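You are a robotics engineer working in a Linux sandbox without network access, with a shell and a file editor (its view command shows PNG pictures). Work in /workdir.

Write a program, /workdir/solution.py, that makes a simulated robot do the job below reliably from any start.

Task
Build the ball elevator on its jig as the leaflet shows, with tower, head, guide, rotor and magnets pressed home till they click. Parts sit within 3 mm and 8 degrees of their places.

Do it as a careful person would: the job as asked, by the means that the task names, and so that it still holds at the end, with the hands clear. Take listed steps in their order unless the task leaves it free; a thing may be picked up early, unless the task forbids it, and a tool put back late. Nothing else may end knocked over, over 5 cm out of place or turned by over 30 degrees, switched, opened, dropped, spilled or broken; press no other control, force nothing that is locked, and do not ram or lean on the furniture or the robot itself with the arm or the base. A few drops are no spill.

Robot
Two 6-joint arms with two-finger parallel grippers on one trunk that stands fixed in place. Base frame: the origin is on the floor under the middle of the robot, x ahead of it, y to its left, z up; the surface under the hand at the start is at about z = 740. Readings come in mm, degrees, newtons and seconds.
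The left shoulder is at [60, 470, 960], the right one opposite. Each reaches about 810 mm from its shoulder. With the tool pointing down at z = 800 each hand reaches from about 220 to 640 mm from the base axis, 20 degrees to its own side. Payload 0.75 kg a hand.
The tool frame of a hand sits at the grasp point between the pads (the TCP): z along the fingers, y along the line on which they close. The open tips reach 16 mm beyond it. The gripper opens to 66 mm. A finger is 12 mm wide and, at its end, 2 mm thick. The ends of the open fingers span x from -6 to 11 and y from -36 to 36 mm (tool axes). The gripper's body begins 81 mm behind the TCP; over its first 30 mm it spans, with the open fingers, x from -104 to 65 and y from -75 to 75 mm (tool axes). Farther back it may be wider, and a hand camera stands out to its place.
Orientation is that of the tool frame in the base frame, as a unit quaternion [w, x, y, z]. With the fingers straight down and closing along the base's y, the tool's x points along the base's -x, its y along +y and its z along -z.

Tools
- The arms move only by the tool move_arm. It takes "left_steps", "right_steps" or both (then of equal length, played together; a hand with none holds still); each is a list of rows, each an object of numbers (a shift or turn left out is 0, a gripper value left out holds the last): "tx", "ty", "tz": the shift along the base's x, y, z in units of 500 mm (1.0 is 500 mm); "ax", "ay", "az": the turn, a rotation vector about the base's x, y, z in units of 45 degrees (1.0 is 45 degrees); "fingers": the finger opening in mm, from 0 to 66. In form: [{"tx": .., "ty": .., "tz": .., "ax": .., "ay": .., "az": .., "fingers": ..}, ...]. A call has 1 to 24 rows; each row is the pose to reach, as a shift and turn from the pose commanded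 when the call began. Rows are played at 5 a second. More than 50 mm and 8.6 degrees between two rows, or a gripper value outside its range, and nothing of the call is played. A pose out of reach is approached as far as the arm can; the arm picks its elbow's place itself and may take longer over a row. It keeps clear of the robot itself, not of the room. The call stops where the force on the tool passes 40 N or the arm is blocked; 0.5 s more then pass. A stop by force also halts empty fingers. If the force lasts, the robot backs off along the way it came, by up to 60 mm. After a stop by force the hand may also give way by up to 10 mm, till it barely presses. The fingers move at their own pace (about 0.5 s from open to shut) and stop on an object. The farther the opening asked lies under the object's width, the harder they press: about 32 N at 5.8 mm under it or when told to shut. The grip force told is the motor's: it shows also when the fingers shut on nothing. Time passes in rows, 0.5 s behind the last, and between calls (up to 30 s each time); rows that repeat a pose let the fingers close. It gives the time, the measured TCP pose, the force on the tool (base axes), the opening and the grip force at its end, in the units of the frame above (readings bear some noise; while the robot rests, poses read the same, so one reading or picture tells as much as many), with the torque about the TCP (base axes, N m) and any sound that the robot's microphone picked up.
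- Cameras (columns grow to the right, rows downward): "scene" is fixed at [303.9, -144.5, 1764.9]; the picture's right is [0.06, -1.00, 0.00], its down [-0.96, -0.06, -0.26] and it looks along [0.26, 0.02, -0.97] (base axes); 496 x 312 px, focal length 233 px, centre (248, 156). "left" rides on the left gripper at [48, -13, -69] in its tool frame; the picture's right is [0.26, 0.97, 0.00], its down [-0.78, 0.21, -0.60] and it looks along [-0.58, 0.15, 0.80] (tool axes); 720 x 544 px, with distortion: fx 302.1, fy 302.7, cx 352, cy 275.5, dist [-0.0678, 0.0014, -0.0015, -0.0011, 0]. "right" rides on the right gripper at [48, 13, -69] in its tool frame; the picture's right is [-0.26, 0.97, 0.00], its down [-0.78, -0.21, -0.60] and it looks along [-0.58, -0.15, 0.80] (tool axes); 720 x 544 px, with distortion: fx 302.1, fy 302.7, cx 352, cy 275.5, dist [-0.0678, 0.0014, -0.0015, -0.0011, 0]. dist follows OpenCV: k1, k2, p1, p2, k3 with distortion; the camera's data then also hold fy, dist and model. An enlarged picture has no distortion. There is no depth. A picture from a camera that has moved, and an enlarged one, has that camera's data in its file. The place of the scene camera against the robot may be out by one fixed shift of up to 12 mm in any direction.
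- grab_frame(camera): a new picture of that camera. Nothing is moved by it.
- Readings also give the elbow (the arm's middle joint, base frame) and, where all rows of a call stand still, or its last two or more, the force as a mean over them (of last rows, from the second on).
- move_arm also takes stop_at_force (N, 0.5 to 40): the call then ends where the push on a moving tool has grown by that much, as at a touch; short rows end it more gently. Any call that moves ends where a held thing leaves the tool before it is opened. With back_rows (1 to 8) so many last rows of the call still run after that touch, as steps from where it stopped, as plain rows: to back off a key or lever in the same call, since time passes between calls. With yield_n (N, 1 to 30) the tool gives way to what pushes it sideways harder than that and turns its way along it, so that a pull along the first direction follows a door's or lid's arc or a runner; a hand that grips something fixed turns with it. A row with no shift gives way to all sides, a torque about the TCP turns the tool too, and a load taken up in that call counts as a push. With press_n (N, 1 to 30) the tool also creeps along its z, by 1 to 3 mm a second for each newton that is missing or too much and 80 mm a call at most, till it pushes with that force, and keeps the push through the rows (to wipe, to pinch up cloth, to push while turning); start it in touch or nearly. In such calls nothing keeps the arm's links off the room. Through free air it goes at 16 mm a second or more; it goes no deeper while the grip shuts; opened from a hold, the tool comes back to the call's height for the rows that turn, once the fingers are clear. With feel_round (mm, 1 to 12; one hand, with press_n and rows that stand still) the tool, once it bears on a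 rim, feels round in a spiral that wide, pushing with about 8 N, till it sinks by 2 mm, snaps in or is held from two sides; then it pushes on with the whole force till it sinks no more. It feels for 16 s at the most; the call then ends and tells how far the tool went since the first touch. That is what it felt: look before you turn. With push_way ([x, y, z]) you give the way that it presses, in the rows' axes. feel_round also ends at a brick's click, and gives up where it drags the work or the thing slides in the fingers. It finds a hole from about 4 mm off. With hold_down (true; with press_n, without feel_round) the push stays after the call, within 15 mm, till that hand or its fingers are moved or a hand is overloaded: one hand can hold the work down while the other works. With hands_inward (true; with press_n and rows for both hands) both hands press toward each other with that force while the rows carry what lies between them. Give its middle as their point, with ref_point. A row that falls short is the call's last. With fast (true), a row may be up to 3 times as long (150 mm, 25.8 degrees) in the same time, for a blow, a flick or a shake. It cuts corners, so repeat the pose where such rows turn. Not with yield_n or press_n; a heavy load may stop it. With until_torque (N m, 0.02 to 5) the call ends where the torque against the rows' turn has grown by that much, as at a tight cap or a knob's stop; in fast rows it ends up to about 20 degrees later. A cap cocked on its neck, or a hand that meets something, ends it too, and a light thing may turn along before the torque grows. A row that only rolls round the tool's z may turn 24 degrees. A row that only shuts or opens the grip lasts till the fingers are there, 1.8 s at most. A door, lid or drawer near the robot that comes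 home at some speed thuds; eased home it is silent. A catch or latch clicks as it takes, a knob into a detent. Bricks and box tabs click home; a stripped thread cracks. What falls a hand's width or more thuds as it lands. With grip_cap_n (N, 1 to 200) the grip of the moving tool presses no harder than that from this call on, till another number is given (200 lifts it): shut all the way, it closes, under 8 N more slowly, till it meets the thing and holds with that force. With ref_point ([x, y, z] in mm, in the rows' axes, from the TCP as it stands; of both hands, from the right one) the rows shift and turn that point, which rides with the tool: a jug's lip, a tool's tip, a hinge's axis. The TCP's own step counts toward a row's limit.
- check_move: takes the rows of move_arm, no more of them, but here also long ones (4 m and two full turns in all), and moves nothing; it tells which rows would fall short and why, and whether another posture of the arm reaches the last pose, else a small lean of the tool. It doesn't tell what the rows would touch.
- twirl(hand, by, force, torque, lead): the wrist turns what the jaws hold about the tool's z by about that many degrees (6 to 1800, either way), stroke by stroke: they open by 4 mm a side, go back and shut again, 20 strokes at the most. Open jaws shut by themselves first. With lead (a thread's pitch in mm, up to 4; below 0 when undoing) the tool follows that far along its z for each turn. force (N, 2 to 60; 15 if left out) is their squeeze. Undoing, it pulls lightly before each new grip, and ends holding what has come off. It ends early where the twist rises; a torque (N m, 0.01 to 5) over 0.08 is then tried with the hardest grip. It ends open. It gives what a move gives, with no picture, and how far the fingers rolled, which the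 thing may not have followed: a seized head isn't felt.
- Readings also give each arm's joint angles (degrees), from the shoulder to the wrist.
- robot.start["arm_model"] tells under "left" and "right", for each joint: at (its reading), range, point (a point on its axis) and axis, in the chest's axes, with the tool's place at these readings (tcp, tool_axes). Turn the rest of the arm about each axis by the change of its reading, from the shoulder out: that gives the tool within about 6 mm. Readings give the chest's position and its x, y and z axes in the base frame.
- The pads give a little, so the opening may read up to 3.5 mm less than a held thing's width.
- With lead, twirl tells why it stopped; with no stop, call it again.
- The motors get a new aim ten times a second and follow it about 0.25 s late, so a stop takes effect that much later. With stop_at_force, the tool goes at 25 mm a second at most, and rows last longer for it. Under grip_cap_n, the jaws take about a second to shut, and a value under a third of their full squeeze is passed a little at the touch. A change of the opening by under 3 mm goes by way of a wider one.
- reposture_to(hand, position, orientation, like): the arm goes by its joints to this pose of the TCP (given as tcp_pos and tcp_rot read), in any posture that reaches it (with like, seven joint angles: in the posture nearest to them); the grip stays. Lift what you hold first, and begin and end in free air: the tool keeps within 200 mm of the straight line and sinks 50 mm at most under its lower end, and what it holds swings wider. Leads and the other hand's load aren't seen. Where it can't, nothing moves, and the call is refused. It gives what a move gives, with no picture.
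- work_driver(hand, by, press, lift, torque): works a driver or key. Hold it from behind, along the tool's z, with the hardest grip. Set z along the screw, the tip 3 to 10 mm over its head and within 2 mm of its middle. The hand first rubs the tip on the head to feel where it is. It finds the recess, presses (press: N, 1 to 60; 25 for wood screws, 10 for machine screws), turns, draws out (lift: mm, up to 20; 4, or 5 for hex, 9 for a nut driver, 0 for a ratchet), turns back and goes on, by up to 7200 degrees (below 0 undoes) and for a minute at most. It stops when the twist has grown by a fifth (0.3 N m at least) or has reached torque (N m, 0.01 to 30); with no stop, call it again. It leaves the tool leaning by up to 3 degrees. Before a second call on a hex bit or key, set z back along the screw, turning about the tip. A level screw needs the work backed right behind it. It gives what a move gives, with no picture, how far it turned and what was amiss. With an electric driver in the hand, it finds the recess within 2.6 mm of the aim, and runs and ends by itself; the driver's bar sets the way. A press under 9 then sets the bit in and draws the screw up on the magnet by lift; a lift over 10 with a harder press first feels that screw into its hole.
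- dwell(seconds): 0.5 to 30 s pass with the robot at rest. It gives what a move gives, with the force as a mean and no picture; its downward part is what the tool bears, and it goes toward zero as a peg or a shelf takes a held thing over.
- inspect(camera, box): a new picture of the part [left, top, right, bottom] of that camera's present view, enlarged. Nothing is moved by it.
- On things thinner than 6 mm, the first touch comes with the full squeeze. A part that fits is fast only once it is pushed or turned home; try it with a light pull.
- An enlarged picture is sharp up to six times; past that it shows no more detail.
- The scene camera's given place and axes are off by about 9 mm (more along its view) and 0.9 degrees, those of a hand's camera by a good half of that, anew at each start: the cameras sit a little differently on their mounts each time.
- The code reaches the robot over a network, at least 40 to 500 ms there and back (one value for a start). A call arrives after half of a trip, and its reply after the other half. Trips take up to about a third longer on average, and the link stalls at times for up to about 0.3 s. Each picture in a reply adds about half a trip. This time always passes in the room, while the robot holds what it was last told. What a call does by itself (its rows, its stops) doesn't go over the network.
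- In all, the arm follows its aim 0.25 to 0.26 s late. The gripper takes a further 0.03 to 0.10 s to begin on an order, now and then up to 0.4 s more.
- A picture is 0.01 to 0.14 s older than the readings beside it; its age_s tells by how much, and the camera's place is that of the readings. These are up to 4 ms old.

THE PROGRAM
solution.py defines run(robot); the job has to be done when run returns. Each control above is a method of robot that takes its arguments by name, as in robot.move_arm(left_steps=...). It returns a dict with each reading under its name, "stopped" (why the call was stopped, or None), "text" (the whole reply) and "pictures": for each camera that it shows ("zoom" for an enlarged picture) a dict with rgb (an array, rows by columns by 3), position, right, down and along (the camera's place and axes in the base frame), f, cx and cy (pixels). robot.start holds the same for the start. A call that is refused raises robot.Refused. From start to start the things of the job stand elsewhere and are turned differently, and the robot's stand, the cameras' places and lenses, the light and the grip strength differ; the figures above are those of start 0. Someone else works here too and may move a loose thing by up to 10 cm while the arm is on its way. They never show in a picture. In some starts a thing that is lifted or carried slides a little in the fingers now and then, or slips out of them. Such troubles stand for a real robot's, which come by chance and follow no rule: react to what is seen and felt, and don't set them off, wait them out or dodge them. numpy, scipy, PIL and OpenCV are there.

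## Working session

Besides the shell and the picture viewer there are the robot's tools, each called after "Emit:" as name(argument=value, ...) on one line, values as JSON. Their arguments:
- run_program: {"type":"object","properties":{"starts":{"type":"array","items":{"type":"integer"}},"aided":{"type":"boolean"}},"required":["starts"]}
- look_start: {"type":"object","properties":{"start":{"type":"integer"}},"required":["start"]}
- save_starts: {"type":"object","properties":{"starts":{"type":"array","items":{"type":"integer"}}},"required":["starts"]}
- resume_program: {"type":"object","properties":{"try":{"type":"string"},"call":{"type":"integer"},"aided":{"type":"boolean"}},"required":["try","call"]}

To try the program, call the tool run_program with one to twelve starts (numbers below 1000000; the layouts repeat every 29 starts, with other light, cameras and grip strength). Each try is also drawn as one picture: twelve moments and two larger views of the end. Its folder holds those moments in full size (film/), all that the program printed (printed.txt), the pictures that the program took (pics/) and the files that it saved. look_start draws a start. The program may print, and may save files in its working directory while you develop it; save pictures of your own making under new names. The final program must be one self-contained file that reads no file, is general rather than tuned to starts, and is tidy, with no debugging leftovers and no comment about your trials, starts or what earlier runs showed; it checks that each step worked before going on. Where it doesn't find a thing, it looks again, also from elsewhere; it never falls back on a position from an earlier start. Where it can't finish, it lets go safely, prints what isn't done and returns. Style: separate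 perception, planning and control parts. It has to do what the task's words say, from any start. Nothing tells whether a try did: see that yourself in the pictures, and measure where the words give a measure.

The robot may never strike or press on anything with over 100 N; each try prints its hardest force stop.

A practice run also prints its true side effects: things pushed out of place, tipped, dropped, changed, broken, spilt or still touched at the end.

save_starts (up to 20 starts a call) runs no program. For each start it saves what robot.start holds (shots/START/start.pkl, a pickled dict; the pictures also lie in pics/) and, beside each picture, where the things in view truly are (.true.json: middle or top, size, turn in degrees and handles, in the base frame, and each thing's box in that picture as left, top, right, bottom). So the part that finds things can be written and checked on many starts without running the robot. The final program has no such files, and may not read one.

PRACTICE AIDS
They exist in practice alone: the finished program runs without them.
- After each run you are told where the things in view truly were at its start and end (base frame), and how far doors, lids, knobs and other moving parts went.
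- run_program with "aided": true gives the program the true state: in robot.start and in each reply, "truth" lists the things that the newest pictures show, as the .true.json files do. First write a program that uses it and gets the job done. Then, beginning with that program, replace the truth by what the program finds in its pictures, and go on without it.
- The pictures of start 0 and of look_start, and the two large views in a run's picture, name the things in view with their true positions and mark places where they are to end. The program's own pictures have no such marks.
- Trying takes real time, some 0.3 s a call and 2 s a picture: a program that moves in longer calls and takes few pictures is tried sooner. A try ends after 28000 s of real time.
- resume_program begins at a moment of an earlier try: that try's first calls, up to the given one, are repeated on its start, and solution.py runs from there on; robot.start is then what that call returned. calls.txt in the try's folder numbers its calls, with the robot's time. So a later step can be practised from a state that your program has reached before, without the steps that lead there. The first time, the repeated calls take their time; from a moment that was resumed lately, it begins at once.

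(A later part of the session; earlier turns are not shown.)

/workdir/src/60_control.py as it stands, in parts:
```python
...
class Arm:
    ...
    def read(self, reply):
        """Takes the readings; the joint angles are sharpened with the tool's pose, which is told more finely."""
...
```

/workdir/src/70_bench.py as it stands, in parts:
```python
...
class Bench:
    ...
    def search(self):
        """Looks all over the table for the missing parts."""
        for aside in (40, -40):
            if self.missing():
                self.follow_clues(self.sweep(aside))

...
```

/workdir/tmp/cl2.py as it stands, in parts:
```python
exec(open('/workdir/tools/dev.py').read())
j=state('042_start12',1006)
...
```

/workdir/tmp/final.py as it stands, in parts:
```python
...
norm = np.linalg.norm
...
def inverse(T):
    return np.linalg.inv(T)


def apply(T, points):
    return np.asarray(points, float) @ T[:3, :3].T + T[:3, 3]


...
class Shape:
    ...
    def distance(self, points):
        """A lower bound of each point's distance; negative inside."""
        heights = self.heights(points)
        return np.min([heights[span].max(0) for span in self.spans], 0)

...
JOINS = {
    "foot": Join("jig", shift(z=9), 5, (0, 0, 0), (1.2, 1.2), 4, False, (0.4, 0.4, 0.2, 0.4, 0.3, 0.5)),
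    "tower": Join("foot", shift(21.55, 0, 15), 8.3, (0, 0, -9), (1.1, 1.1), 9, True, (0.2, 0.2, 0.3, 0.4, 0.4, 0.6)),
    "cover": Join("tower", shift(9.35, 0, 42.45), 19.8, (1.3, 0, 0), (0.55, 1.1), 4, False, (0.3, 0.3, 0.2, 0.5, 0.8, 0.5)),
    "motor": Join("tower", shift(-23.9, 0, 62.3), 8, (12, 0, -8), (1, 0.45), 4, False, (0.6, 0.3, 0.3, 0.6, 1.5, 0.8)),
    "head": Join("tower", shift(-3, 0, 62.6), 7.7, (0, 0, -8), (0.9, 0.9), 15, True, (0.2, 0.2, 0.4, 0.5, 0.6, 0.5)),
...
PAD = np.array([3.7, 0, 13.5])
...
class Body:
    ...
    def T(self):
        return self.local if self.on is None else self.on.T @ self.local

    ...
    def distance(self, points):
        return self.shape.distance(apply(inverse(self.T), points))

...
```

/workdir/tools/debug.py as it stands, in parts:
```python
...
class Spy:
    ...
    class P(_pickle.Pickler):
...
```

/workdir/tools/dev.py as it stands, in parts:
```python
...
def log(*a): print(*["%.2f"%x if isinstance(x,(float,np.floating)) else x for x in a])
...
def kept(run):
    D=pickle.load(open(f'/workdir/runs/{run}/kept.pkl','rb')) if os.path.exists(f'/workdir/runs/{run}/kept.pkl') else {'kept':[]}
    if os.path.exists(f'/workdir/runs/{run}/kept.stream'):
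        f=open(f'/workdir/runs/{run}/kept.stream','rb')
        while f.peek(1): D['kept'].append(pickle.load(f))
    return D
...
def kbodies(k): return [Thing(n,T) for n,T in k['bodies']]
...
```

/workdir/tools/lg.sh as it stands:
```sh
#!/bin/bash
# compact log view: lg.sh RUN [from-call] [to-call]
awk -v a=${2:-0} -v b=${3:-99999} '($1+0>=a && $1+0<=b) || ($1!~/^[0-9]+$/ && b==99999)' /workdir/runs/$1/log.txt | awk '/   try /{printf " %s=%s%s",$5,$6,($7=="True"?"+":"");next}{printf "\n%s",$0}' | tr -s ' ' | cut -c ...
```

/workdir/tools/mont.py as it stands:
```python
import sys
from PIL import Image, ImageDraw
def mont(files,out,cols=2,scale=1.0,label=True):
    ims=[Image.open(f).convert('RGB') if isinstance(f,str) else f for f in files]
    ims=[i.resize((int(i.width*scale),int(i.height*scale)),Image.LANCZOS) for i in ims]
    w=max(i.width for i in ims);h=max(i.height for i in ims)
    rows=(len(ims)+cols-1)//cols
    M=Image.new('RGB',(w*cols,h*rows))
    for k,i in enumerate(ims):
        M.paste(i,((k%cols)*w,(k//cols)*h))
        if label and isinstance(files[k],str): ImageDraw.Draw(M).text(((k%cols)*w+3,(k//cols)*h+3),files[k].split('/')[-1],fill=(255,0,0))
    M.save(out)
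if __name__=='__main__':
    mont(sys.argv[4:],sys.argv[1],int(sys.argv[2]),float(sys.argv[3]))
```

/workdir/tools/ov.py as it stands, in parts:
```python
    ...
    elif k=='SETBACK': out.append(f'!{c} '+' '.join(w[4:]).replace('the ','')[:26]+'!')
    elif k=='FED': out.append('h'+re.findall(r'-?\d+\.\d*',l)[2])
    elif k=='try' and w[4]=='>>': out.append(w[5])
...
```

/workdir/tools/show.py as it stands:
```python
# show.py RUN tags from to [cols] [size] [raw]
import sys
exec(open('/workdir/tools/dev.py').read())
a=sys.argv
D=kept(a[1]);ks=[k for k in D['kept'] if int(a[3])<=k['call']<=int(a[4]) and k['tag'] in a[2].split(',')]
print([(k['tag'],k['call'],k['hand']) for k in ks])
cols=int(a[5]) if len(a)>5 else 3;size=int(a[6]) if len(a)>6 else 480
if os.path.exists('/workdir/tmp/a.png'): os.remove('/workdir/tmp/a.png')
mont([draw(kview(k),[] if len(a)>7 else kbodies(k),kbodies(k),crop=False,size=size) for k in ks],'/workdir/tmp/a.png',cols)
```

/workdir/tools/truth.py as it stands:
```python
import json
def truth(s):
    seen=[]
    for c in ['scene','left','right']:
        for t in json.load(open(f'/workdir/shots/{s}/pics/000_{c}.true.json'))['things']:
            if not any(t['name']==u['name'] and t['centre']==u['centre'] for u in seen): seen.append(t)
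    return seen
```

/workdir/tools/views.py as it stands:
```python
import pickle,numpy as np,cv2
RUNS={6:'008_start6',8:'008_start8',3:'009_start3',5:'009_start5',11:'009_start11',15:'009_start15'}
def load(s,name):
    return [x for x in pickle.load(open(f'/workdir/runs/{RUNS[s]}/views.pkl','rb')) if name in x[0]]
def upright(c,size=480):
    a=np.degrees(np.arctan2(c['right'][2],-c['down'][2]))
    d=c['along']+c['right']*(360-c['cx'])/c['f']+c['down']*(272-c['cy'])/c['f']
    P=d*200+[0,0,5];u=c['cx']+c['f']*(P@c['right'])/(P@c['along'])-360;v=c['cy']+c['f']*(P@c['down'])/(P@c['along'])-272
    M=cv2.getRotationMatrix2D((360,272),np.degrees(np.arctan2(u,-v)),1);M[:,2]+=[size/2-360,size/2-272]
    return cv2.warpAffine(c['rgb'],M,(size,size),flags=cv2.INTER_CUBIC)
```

View /workdir/tmp/a.png

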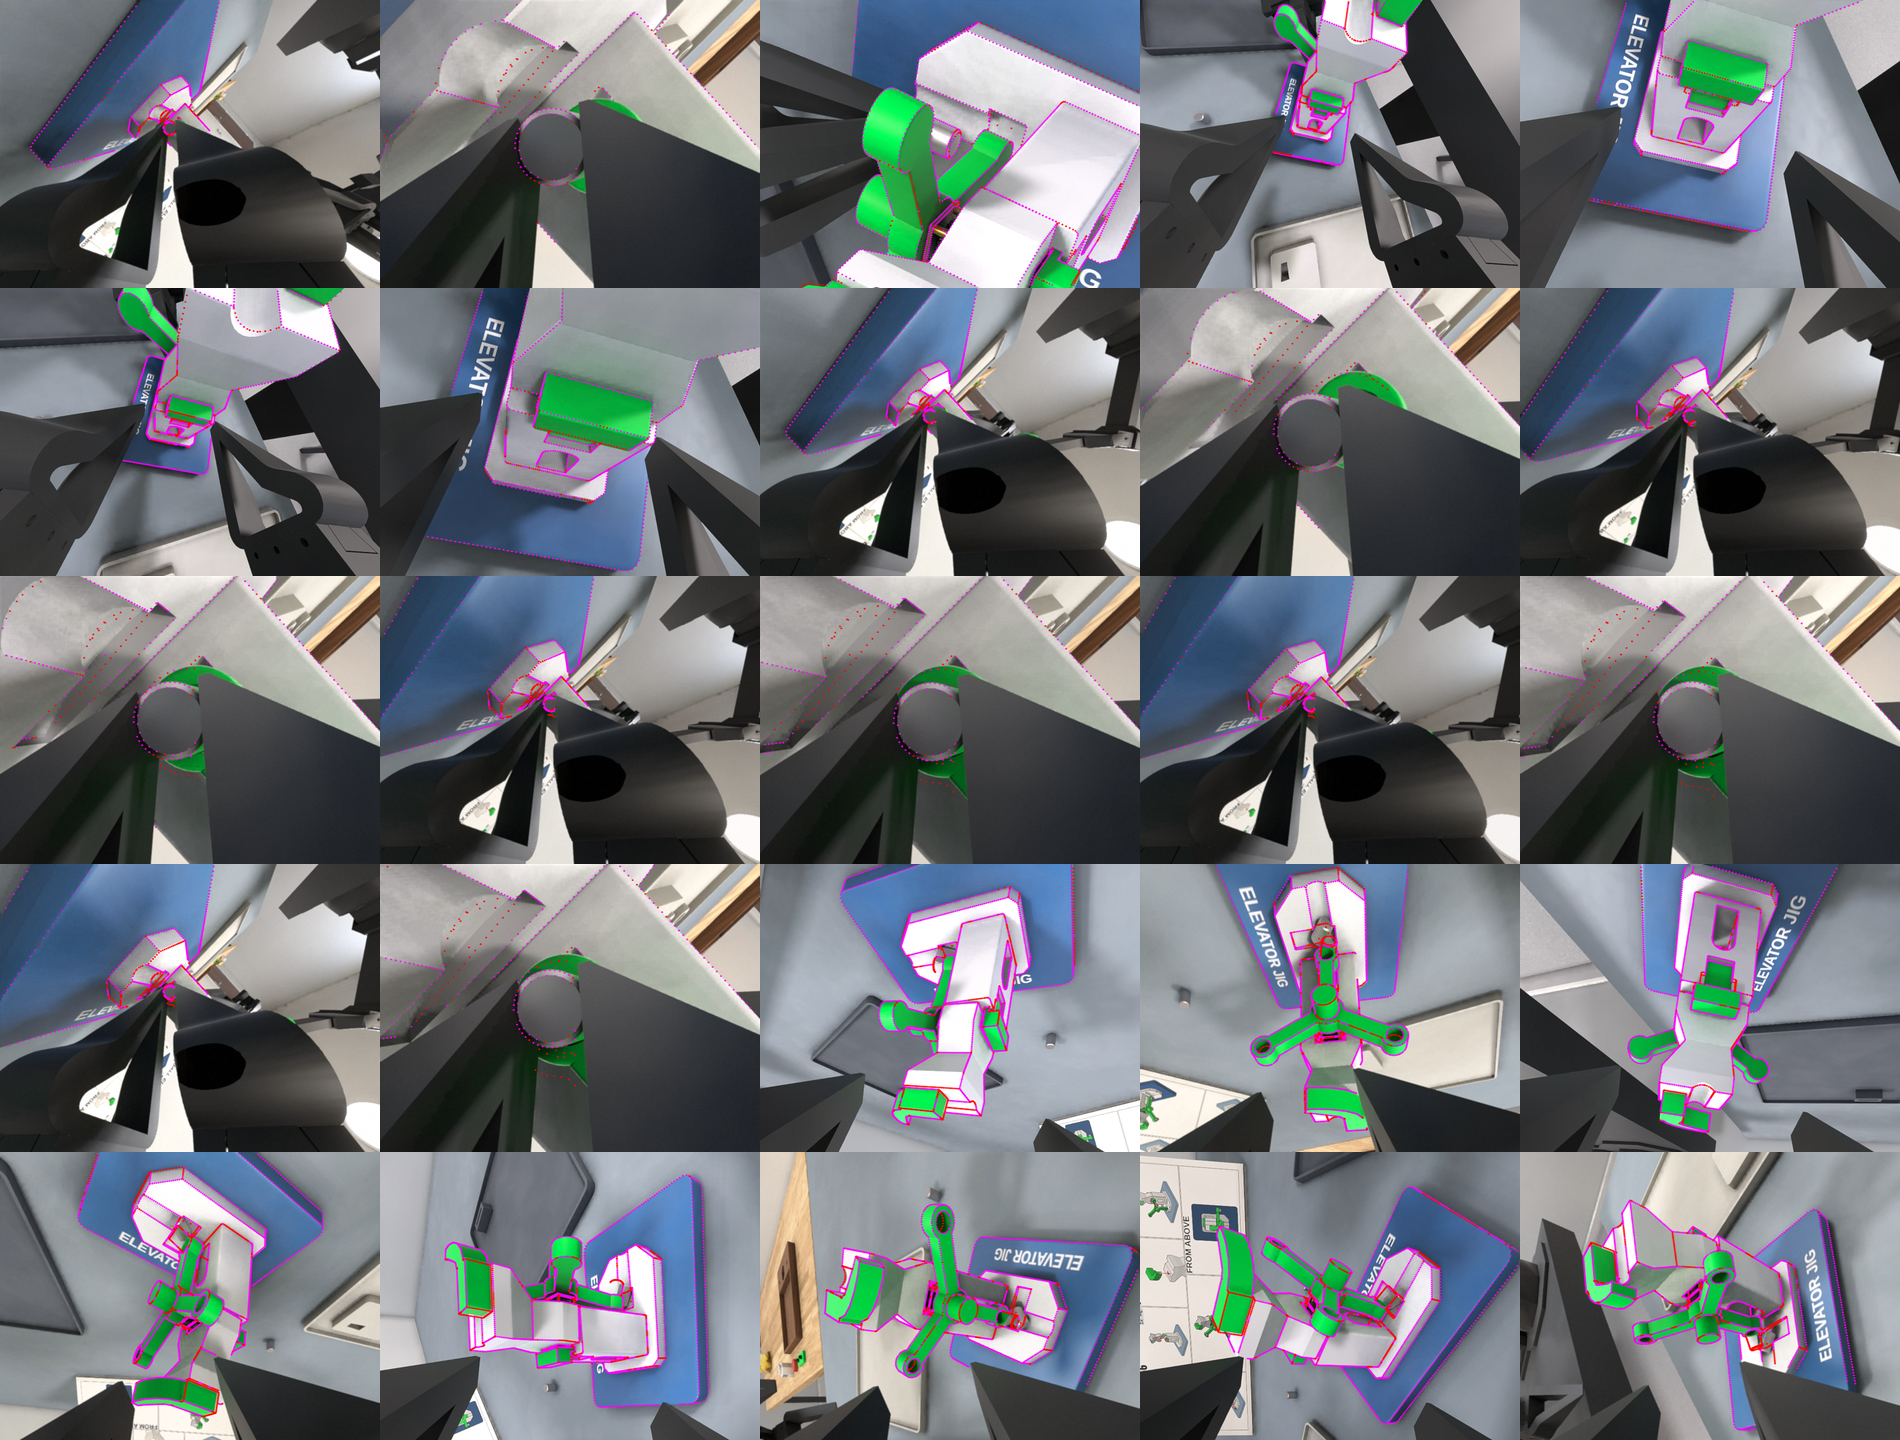

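```bash
cd /workdir && F='grep -vE SAVED|glance|route|poses|pinpoint'; W=330 tools/lg.sh 045_start9 895 999 | $F | cut -c1-280 | head -22;  W=330 tools/lg.sh 045_start15 675 775 | $F | cut -c1-280 | head -22; export OMP_NUM_THREADS=1; python3 tools/show.py 045_start9 line,audit,hold 908 958 6 320
```

```text
 898 1451 125 line up 0.86 [0. 0.2 0.6] t=-.4,-.3,.8
 902 1456 125 line up 0.88 [-0.2 0.3 0.5] t=.6,.0,-.1
 906 1463 125 gripped tower 41.20 42 [-0.28 0.21 0.06 -0.14 0.1 0.17] q=98/97
 910 1464 126 line up 0.83 [ 0.7 0.5 -0.4] t=.2,.3,-.5 e=-.7,-.2,.3 e=-.1,.2,-2.5 q=97/97
 916 1470 127 line up 0.81 [ 1. 0.6 -0.8] 0N=3.5/0.7/0.1 0N=2.4/0.4/0.2 0N=0.9/0.3/0.2 0N=0.2/0.3/0.2 0N=-0.2/0.6/0.2 2N=-1.5/1.0/-0.0 2N=-1.6/1.0/-0.0 4N=-1.9/1.1/-0.1 4N=-2.1/1.2/-0.1 q=85/85
 929 1482 127 line up 0.84 [ 1.7 0.3 -1. ] 
 929 1482 127 FED magnet [ 0.2 0.3 0.5 2. -3. -2.2] 6 1 0N=1.2/0.7/0.4 2N=0.8/0.9/0.3 4N=-0.5/1.1/-0.2 4N=-1.0/1.3/-0.4 5N=-1.0/1.4/-0.5 q=85/86
 938 1490 128 line up 0.83 [ 1.2 0.1 -1.1] 
 938 1490 128 FED magnet [ 0.1 0.4 0.3 2.4 -2.6 -3.1] 6 1 0N=1.1/0.1/0.3 2N=0.7/0.7/0.2 4N=0.0/1.2/0.0 4N=-0.1/1.0/0.0 6N=-0.5/1.3/-0.1 6N=-0.9/1.3/-0.3 6N=-0.9/1.4/-0.3 >>=POP q=89/89
 949 1500 129 line up 0.83 [ 1.2 0.2 -1.1] 
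 949 1500 129 FED magnet [ 0.3 0.5 0.8 2.7 -2.1 -4.6] 6 2
 958 1518 132 audit 4 mot -1 z-0.0 0.4/2 rot 97 z0.0 0.1/2 gui 86 z0.2 0.8/1 cov 92 z0.0 0.3/1 mag 55 z1.7 2.8/2 mag 75 z0.5 0.6/10 foo 81 z-0.1 0.3/0 hea 80 z0.6 0.7/1 tow 76 z0.2 0.2/1
 958 1518 135 PRESS magnet [3.47 inf]
 958 1518 135 STEADY tower 1.39 [-0.87 0. -0.5 ] [ 0. 0. 36.]
 962 1531 136 line up 0.85 [-0.2 0.2 0.1] t=.3,.3,.4
 966 1536 137 line up 0.88 [-0.3 0.4 0.4] t=.1,.0,-.1
 970 1543 137 gripped tower 41.20 42 [-0.45 -0.35 0.03 -0.01 -0.21 0.11]
 975 1549 138 line up 0.91 [-0.3 -1. 0.1] t=.4,.7,1.1
 979 1554 139 line up 0.84 [-0.8 -0.8 -0.1] t=-.4,-.6,.3
 983 1561 139 gripped magnet 8.60 10 [ 0.51 0.68 -0.37 -0.2 0. -0.03] 0N=0.5/0.3/-0.0 0N=-0.4/0.1/0.0 0N=-0.6/0.0/-0.0 2N=-2.5/0.5/-0.1 2N=-2.9/0.6/-0.1 4N=-3.5/0.8/-0.2
 999 1587 142 audit 4 mot -1 z-0.1 0.1/2 rot 96 z-0.2 0.3/1 gui 77 z-0.1 0.3/1 cov 92 z-0.2 0.4/1 mag 73 z-0.0 0.1/1 mag -1 z-0.0 0.0/0 foo 78 z-0.1 0.4/1 hea 71 z0.4 0.5/1 tow 76 z0.2 0.3/1
 q=95/95
 679 1064 104 line up 0.91 [ 0.9 -0.3 0.6] [ 0. 0.1 -0.5 0.2 0.2 0. ] ma2=84 ma0=64 ma1=89
 679 1064 104 STEADY tower 1.42 [-0.87 0. -0.5 ] [ 0. 0. 36.]
 685 1081 105 line up 0.87 [-0.1 -0.7 -0.6] t=.3,.8,.8
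 689 1085 105 line up 0.89 [-0.1 -0.5 -0.8] t=-.4,-.4,.5
 693 1092 105 gripped tower 41.20 42 [ 0.89 0.98 -0.6 -0.14 0.33 -0.16] q=95/95
 697 1093 106 line up 0.90 [ 0.9 -0.4 0.6] t=-1.2,1.1,.3 t=.0,.4,-.2 e=.6,-.9,-.9 e=.6,-.7,-1.7 q=97/97
 704 1100 107 line up 0.88 [ 0.9 -0.8 0.1] 
 704 1100 107 FED magnet [ 0.2 -0.5 5.8 0.6 -1.9 -0. ] 5 0 q=97/96
 708 1102 107 line up 0.90 [ 1.1 -0.6 0.4] t=.6,-.4,-.3 t=-.8,.4,-.3 t=-.4,.1,-.2 e=-.2,-.7,-.5 e=-.2,-.7,-1.3 e=1.4,-.8,-4.8 q=78/96
 715 1112 108 hold magnet 8.40 [-0.2 0.1 0.1 -1.9 -2.2 -0.4]
 717 1112 108 line up 0.90 [ 1.3 -0.3 0.1] 0N=3.0/0.2/-0.0 0N=2.7/0.3/0.1 2N=1.1/0.9/0.1 2N=0.5/1.3/0.0 2N=0.4/1.2/-0.0 4N=-0.9/1.4/-0.1 4N=-1.3/1.5/-0.2 4N=-1.5/1.6/-0.3 q=93/90
 729 1121 109 line up 0.91 [ 1.2 -0.9 -0. ] 
 729 1121 109 FED magnet [ 0.9 0.5 0.3 6.5 -7.2 0.1] 5 0 0N=1.1/0.3/0.2 2N=0.5/0.3/0.1 2N=0.3/0.6/0.1 4N=-0.1/0.9/0.1 5N=-0.4/1.1/0.1 5N=-0.6/1.1/0.1 q=92/88
 739 1129 109 line up 0.89 [ 1.2 -0.6 -0.1] 
 739 1129 109 FED magnet [ 0.9 0.8 0.4 7.4 -8.3 -0.5] 5 0 0N=1.1/0.4/0.1 2N=0.6/1.0/0.1 2N=0.6/1.1/0.2 4N=0.1/1.2/0.2 4N=0.1/1.3/0.2 6N=-0.1/1.4/0.1 q=95/90
 749 1136 110 line up 0.89 [ 0.8 -0.2 -0.4] 
 749 1136 110 FED magnet [ 0.9 0.8 0.5 8.6 -8.8 -1.5] 5 0
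 758 1154 112 audit 5 mot -1 z0.6 3.8/3 rot 96 z4.3 4.4/1 gui 83 z-0.3 0.5/1 foo 92 z-0.2 0.2/1 cov 90 z0.0 0.5/1 mag 67 z-0.0 0.3/1 mag 18 z-3.4 3.4/2 tow 82 z0.1 0.1/1 hea 84 z0.5 0.5/1
 775 1198 118 audit 5 mot 71 z-0.1 5.4/3 rot 98 z6.0 6.0/1 gui 87 z-0.0 0.3/1 foo 93 z-0.3 0.3/1 cov 93 z0.0 0.5/1 mag 93 z0.1 0.8/4 mag 65 z-6.3 6.7/7 tow 76 z0.1 0.2/1 hea 95 z0.5 0.6/1
 775 1198 118 PRESS rotor [2.6 inf]
 775 1198 118 STEADY tower 1.41 [-0.87 0. -0.5 ] [ 0. 0. 36.]
[('hold', 908, 'left'), ('line', 910, 'left'), ('line', 910, 'left'), ('hold', 914, 'left'), ('line', 916, 'left'), ('line', 916, 'left'), ('hold', 927, 'left'), ('line', 929, 'left'), ('line', 929, 'left'), ('hold', 936, 'left'), ('line', 938, 'left'), ('line', 938, 'left'), ('hold', 947, 'left'), ('line', 949, 'left'), ('line', 949, 'left'), ('audit', 958, 'left'), ('audit', 958, 'right')]
```

View /workdir/tmp/a.png

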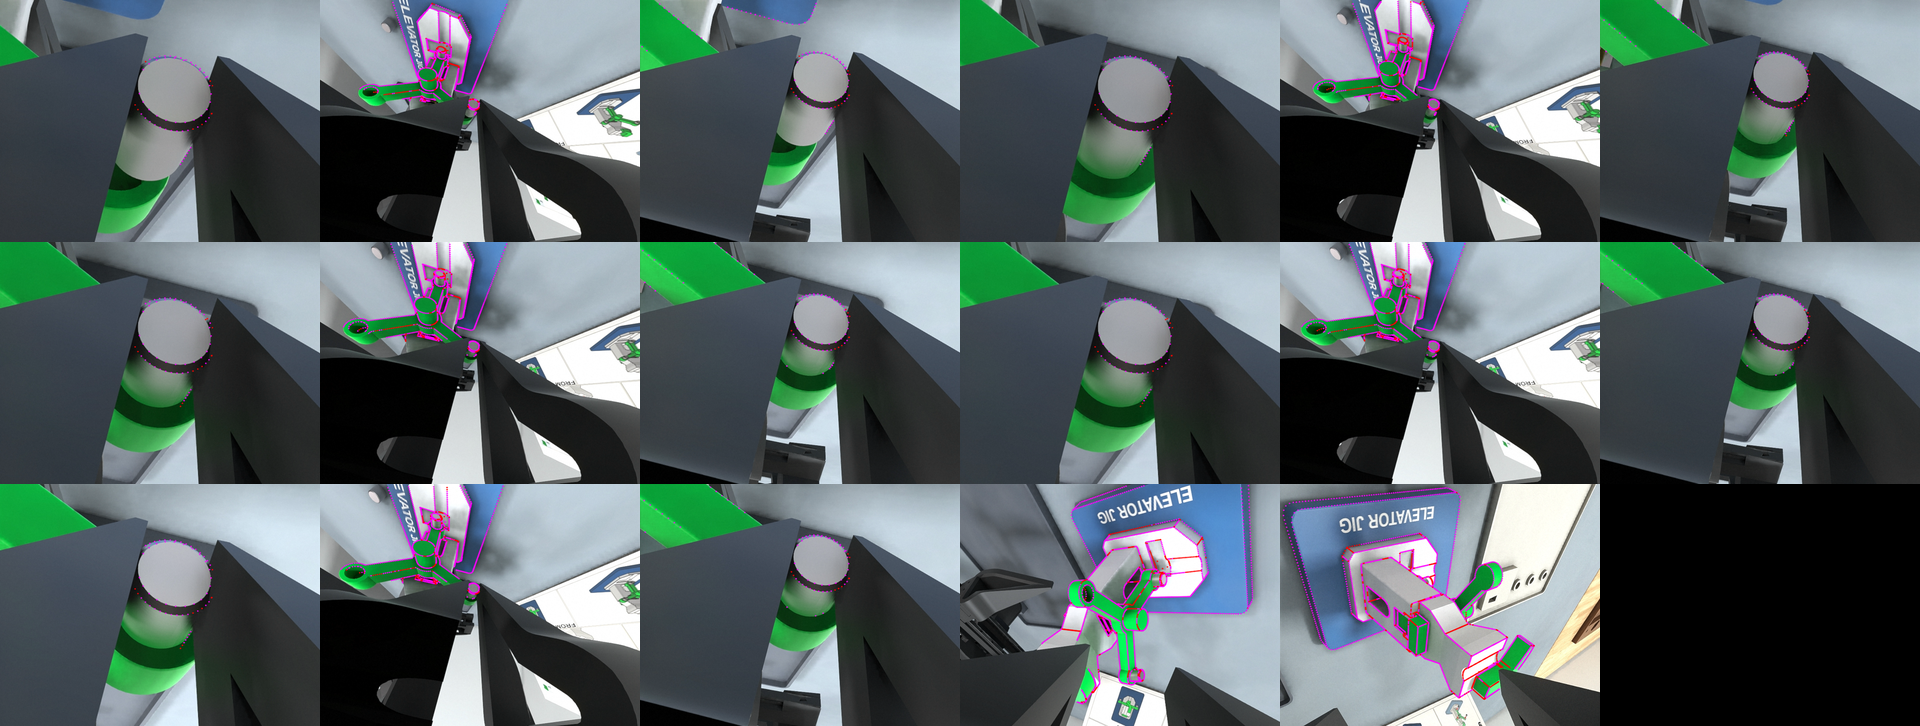

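```bash
cd /workdir && export OMP_NUM_THREADS=1 && cat > tmp/mg.py <<'EOF'
exec(open('/workdir/tools/dev.py').read())
import re
KIND=sys.argv[1]
g=np.array([(x,0,z) for z in np.linspace(0,1,40) for x in np.linspace(0,1,30)])
def fp(op):
    z=15.26-g[:,2]*20;s=(15.26-z)/45.26;x=(-1.23-16.35*s)*(1-g[:,0])+(8.66+9.15*s)*g[:,0]
    p=np.vstack([np.c_[x,op/2+4.59*s,z],np.c_[x,op/2+1.69+19.9*s,z]]);return np.vstack([p,p*(1,-1,1)])
for r in sorted(glob.glob('/workdir/runs/04[25]_*')):
    r=r.split('/')[-1];L=open(f'/workdir/runs/{r}/log.txt').read().split('\n')
    if not any('FED '+KIND in l for l in L): continue
    K=[k for k in kept(r)['kept'] if k['tag']=='line'];snd='';last='';new=True
    for l in L:
        w=l.split()
        if 'PICK' in l: snd='';last='';new=True
        if 'try >>' in l: snd+=w[-1]+' '
        if re.search(r'try \d+N',l): last=w[-2]+w[-1]
        if 'FED '+KIND in l:
            d=[float(x) for x in re.findall(r'-?\d+\.\d*',l)[:6]]
            ks=[k for k in K if k['call']<=int(w[0])];k=ks[-1];B=kbodies(k);m=B[-1];ro=[b for b in B if b.kind==JOINS[KIND].host][0]
            tool=k['screens'][0][0];ih=inverse(m.T)@tool;P=apply(ih,fp({'magnet':10,'guide':13.3}[KIND]))
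            if d[2]<4 and (new or snd):
                if KIND=='magnet': cl=P[norm(P[:,:2],axis=1)<7.85,2].min()-6.65
                else: cl=ro.shape.distance(apply(JOINS[KIND].seat,P)).min()
                print(r[2:].replace('_start',':'),w[0],'low' if m.T[2,3]<800 else 'up ','h%.1f tilt %.1f'%(d[2],np.hypot(d[3],d[4])),'clear %.1f now %.1f'%(cl,ro.distance(apply(m.T,P)).min()),'pad',apply(ih,PAD).round(1),'app',ih[:3,2].round(1),last,snd);new=False
            snd=''
EOF
timeout 500 python3 tmp/mg.py magnet;  timeout 500 python3 tmp/mg.py guide
```

```text
2:12 956 low h-0.1 tilt 10.1 clear 1.2 now 0.3 pad [ 0.3  0.7 10.6] app [-0.2 -0.  -1. ] 4N-2.1/1.5/0.1 SNAP 
2:12 1066 up  h2.0 tilt 6.7 clear 3.0 now 5.3 pad [-0.1  0.3 12.2] app [-0.2  0.  -1. ] 2N-3.4/0.7/-0.1 
2:5 1015 low h-1.3 tilt 2.0 clear 1.1 now -0.3 pad [ 0.4  0.1 11.8] app [-0.5 -0.  -0.9] 4N-2.8/0.9/0.2 SNAP 
2:5 1084 up  h-0.2 tilt 1.5 clear 3.3 now 2.8 pad [-0.5  0.1 11.9] app [ 0.  0. -1.] 2N-0.6/2.3/0.9 SNAP 
2:7 898 low h-3.8 tilt 2.2 clear 2.1 now -0.3 pad [ 0.2  0.1 13.3] app [-0.6  0.  -0.8] 5N-3.4/3.4/-0.2 
5:10 899 low h-0.3 tilt 1.1 clear 0.5 now 0.1 pad [-0.3 -0.1 11.2] app [-0.5 -0.  -0.9] 3N-1.1/0.9/0.2 SNAP 
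5:11 1155 low h0.7 tilt 6.4 clear 1.2 now 1.4 pad [-0.  -0.2 11.9] app [-0.5  0.  -0.9] 4N-3.7/1.9/0.2 
5:11 1172 low h0.4 tilt 9.5 clear 1.2 now 0.6 pad [-0.  -0.2 11.9] app [-0.5  0.  -0.9] 6N-0.7/1.6/0.0 POP 
5:13 920 low h-2.4 tilt 0.7 clear 0.7 now -1.1 pad [ 0.3 -0.2 11.4] app [-0.5 -0.  -0.9] 1N-3.2/0.3/0.1 
5:13 1119 up  h-0.3 tilt 1.9 clear 3.5 now 3.2 pad [-1.1 -0.2 12.9] app [-0.2  0.  -1. ] 2N-1.9/0.6/-0.2 SNAP 
5:13 1258 up  h-0.0 tilt 2.1 clear 2.0 now 1.9 pad [-0.2 -0.3 13.3] app [ 0.6 -0.  -0.8] 2N-2.4/0.2/-0.2 SNAP 
5:14 1007 low h-3.8 tilt 3.2 clear 0.9 now -1.3 pad [-0.   0.1 11.7] app [-0.5 -0.  -0.9] 4N-1.6/1.2/0.1 SNAP 
5:14 1080 up  h-0.2 tilt 3.7 clear 1.5 now 1.3 pad [-1.1  0.2 11.5] app [-0.3  0.  -0.9] 2N-1.4/0.9/-0.2 SNAP 
5:14 1176 up  h-0.0 tilt 2.6 clear 3.5 now 3.2 pad [ 1.7  0.  12. ] app [ 0.  0. -1.] 0N-1.5/1.0/0.1 SNAP 
5:15 628 low h-1.3 tilt 1.0 clear 1.5 now 0.3 pad [-0.3 -0.1 12.2] app [-0.5  0.  -0.9] 2N-1.0/0.5/0.1 SNAP 
5:15 729 up  h0.3 tilt 9.7 clear 2.6 now 2.8 pad [-0.3 -0.3 12.2] app [-0.2 -0.  -1. ] 4N-1.5/1.6/-0.3 
5:15 1195 up  h0.3 tilt 3.6 clear 2.6 now 2.8 pad [-0.6 -0.1 11.9] app [-0.2  0.  -1. ] 1N-1.3/0.5/0.2 SNAP 
5:17 702 low h-1.2 tilt 0.3 clear 2.7 now 1.5 pad [-1.5 -0.4 13.7] app [-0.5 -0.1 -0.9] 2N-1.1/0.5/0.1 SNAP 
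5:17 854 up  h0.0 tilt 3.6 clear 2.1 now 2.3 pad [-1.  -0.2 11.5] app [-0.2  0.  -1. ] 1N-1.6/0.7/-0.3 SNAP 
5:17 922 up  h0.1 tilt 1.9 clear 2.9 now 3.2 pad [-0.5 -0.2 13.6] app [-0.5 -0.  -0.9] 2N-1.9/0.2/-0.1 SNAP 
5:3 789 low h1.0 tilt 2.6 clear 1.6 now 2.2 pad [ 0.3 -0.4 12.5] app [-0.5 -0.1 -0.9] 4N-2.8/1.4/0.0 
5:3 795 low h-0.2 tilt 1.9 clear 1.6 now 1.5 pad [ 0.3 -0.4 12.5] app [-0.5 -0.1 -0.9] 2N0.8/2.1/0.0 SNAP 
5:3 900 up  h1.0 tilt 7.7 clear 2.5 now 3.5 pad [-0.3 -0.2 11.8] app [-0.2  0.  -1. ] 4N-2.4/1.8/0.1 
5:3 910 up  h0.9 tilt 10.2 clear 2.5 now 3.4 pad [-0.3 -0.2 11.8] app [-0.2  0.  -1. ] 5N-0.4/1.5/0.1 POP SNAP 
5:3 1263 up  h-0.2 tilt 1.9 clear 2.7 now 2.5 pad [ 0.2 -0.2 11.9] app [-0.2 -0.  -1. ] 3N-1.6/1.0/0.1 SNAP 
5:6 1347 low h0.5 tilt 1.9 clear 0.7 now 1.4 pad [ 1.   0.4 11.5] app [-0.5  0.  -0.9] 2N-0.4/0.9/-0.2 SNAP POP 
5:8 762 low h0.5 tilt 0.4 clear 2.1 now 2.7 pad [-0.6  0.1 13.3] app [-0.6 -0.  -0.8] 2N1.0/1.2/0.2 SNAP 
5:8 857 up  h-0.2 tilt 0.6 clear 2.2 now 2.0 pad [-1.   0.2 12.8] app [ 0.5  0.  -0.9] 3N-1.9/0.7/-0.3 SNAP 
5:8 932 up  h-0.4 tilt 2.8 clear 5.4 now 4.7 pad [-2.   0.1 13.9] app [-0. -0. -1.] 0N-1.6/0.2/0.4 SNAP 
5:9 861 low h-1.4 tilt 1.0 clear 1.2 now -0.1 pad [-0.8  0.2 12. ] app [-0.5 -0.  -0.9] 0N-0.5/0.4/-0.0 SNAP 
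5:9 929 up  h0.5 tilt 3.6 clear 1.3 now 1.6 pad [-1.   0.1 13.1] app [-0.9 -0.  -0.5] 4N-2.1/1.2/-0.1 
5:9 949 up  h0.8 tilt 3.4 clear 1.3 now 1.9 pad [-1.   0.1 13.1] app [-0.9 -0.  -0.5] 6N-0.9/1.4/-0.3 POP 
2:1 767 up  h0.1 tilt 0.2 clear 26.2 now 26.1 pad [ 50.4 -23.4  36. ] app [-0.7  0.2 -0.7] 3N-0.8/0.4 SNAP POP SNAP 
2:12 666 up  h0.0 tilt 0.1 clear 23.5 now 23.0 pad [51.6 -2.5 38.4] app [-0.8 -0.  -0.7] 6N-0.7/0.5 SNAP POP 
2:12 673 up  h-0.0 tilt 0.0 clear 22.7 now 22.3 pad [50.4 -3.1 38.7] app [-0.7 -0.  -0.7] 2N0.1/0.3 POP SNAP 
2:12 680 up  h0.0 tilt 0.1 clear 22.1 now 21.7 pad [49.  -3.2 38.8] app [-0.7 -0.  -0.7] 2N-0.7/0.6 POP 
2:2 718 up  h0.2 tilt 0.7 clear 16.4 now 15.9 pad [16.2 49.  34.6] app [-0.3 -0.7 -0.6] 5N1.7/0.3 SNAP 
2:3 909 up  h0.0 tilt 0.1 clear 27.2 now 27.5 pad [56.5  1.8 27.5] app [-0.9  0.  -0.5] 5N-0.5/0.2 SNAP 
2:5 845 up  h0.1 tilt 0.2 clear 28.2 now 28.1 pad [44.8 -2.7 52.5] app [-0.8  0.  -0.6] 9N-0.9/1.0 SNAP,POP SNAP 
2:7 641 up  h-0.2 tilt 0.2 clear 55.0 now 55.3 pad [-64.7  -3.1  77.2] app [ 0.7  0.1 -0.7] 4N0.6/0.9 POP SNAP SNAP 
5:10 738 up  h0.2 tilt 0.2 clear 71.6 now 72.1 pad [ 40.  -14.5  95.5] app [-0.4  0.2 -0.9] 4N-0.7/0.2 SNAP 
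5:11 935 up  h0.1 tilt 0.1 clear 51.3 now 51.6 pad [ 76.1 -10.   73.2] app [-0.8  0.  -0.7] 2N0.5/0.1 SNAP 
5:13 649 up  h1.0 tilt 1.7 clear 20.5 now 19.2 pad [35.3 45.9 20.2] app [-0.5 -0.7 -0.4] 2N2.2/0.3 SNAP 
5:14 828 up  h0.2 tilt 1.3 clear 17.1 now 16.5 pad [-26.5  51.3  14.2] app [ 0.6 -0.7 -0.3] 2N-0.3/0.5 SNAP 
5:15 466 up  h-0.1 tilt 0.6 clear 31.0 now 31.2 pad [61.  14.4 33.2] app [-0.8 -0.1 -0.5] 2N-0.2/0.9 SNAP 
5:17 566 up  h-0.0 tilt 0.2 clear 25.5 now 26.2 pad [53.7  4.9 37.4] app [-0.9 -0.1 -0.5] 2N-1.1/0.1 SNAP 
5:3 652 up  h0.0 tilt 0.2 clear 45.9 now 45.6 pad [ 64.1 -54.7  73.5] app [-0.5  0.5 -0.7] 2N-0.1/0.7 SNAP 
5:6 820 up  h2.3 tilt 1.8 clear 16.5 now 14.7 pad [-27.8  49.9  33.4] app [ 0.6 -0.7 -0.4] 6N0.7/1.4 
5:6 879 up  h2.2 tilt 2.3 clear 15.0 now 13.5 pad [-24.1  51.3  36.2] app [ 0.6 -0.7 -0.5] 2N1.6/0.8 POP 
5:6 928 up  h2.1 tilt 0.9 clear 76.8 now 76.9 pad [-94.6 -47.6  22.1] app [ 0.9  0.5 -0.2] 6N1.4/0.8 SNAP 
5:6 945 up  h2.2 tilt 1.7 clear 76.5 now 76.4 pad [-94.2 -47.   21.8] app [ 0.9  0.4 -0.2] 2N1.6/0.8 POP SNAP 
5:6 964 up  h2.1 tilt 1.2 clear 76.4 now 76.3 pad [-94.2 -46.9  23.4] app [ 0.9  0.4 -0.2] 6N1.0/0.9 SNAP 
5:8 631 up  h0.4 tilt 0.4 clear 11.9 now 11.9 pad [ -8.4 -97.2  49.4] app [ 0.1  0.9 -0.4] 2N1.0/1.7 SNAP SNAP 
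5:9 651 up  h2.5 tilt 3.4 clear 38.7 now 39.6 pad [67.8 -7.4 12.7] app [-0.9  0.3 -0.3] 6N-0.1/2.2 
5:9 673 up  h1.0 tilt 3.6 clear 38.7 now 39.6 pad [67.9 -6.9 14.8] app [-0.9  0.3 -0.3] 10N-0.2/1.0 SNAP POP 
```

```bash
cd /workdir && wc -l src/*.py
```

```text
    23 src/00_head.py
   276 src/10_geometry.py
    77 src/15_kinematics.py
   146 src/20_shapes.py
   319 src/30_vision.py
   136 src/35_map.py
   444 src/40_finding.py
   217 src/50_space.py
   243 src/55_grasps.py
   100 src/57_site.py
   238 src/60_control.py
   268 src/70_bench.py
   358 src/80_handling.py
   234 src/90_job.py
  3079 total
LOST 8 h to a `while True` in an experiment (a hung try lasts 28000 s). debug.py now has a watchdog + LIMIT. Never run without it.
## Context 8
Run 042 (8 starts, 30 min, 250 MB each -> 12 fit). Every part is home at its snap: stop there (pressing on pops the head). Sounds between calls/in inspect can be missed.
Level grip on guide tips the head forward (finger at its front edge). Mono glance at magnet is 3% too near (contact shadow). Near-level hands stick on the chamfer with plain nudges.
```

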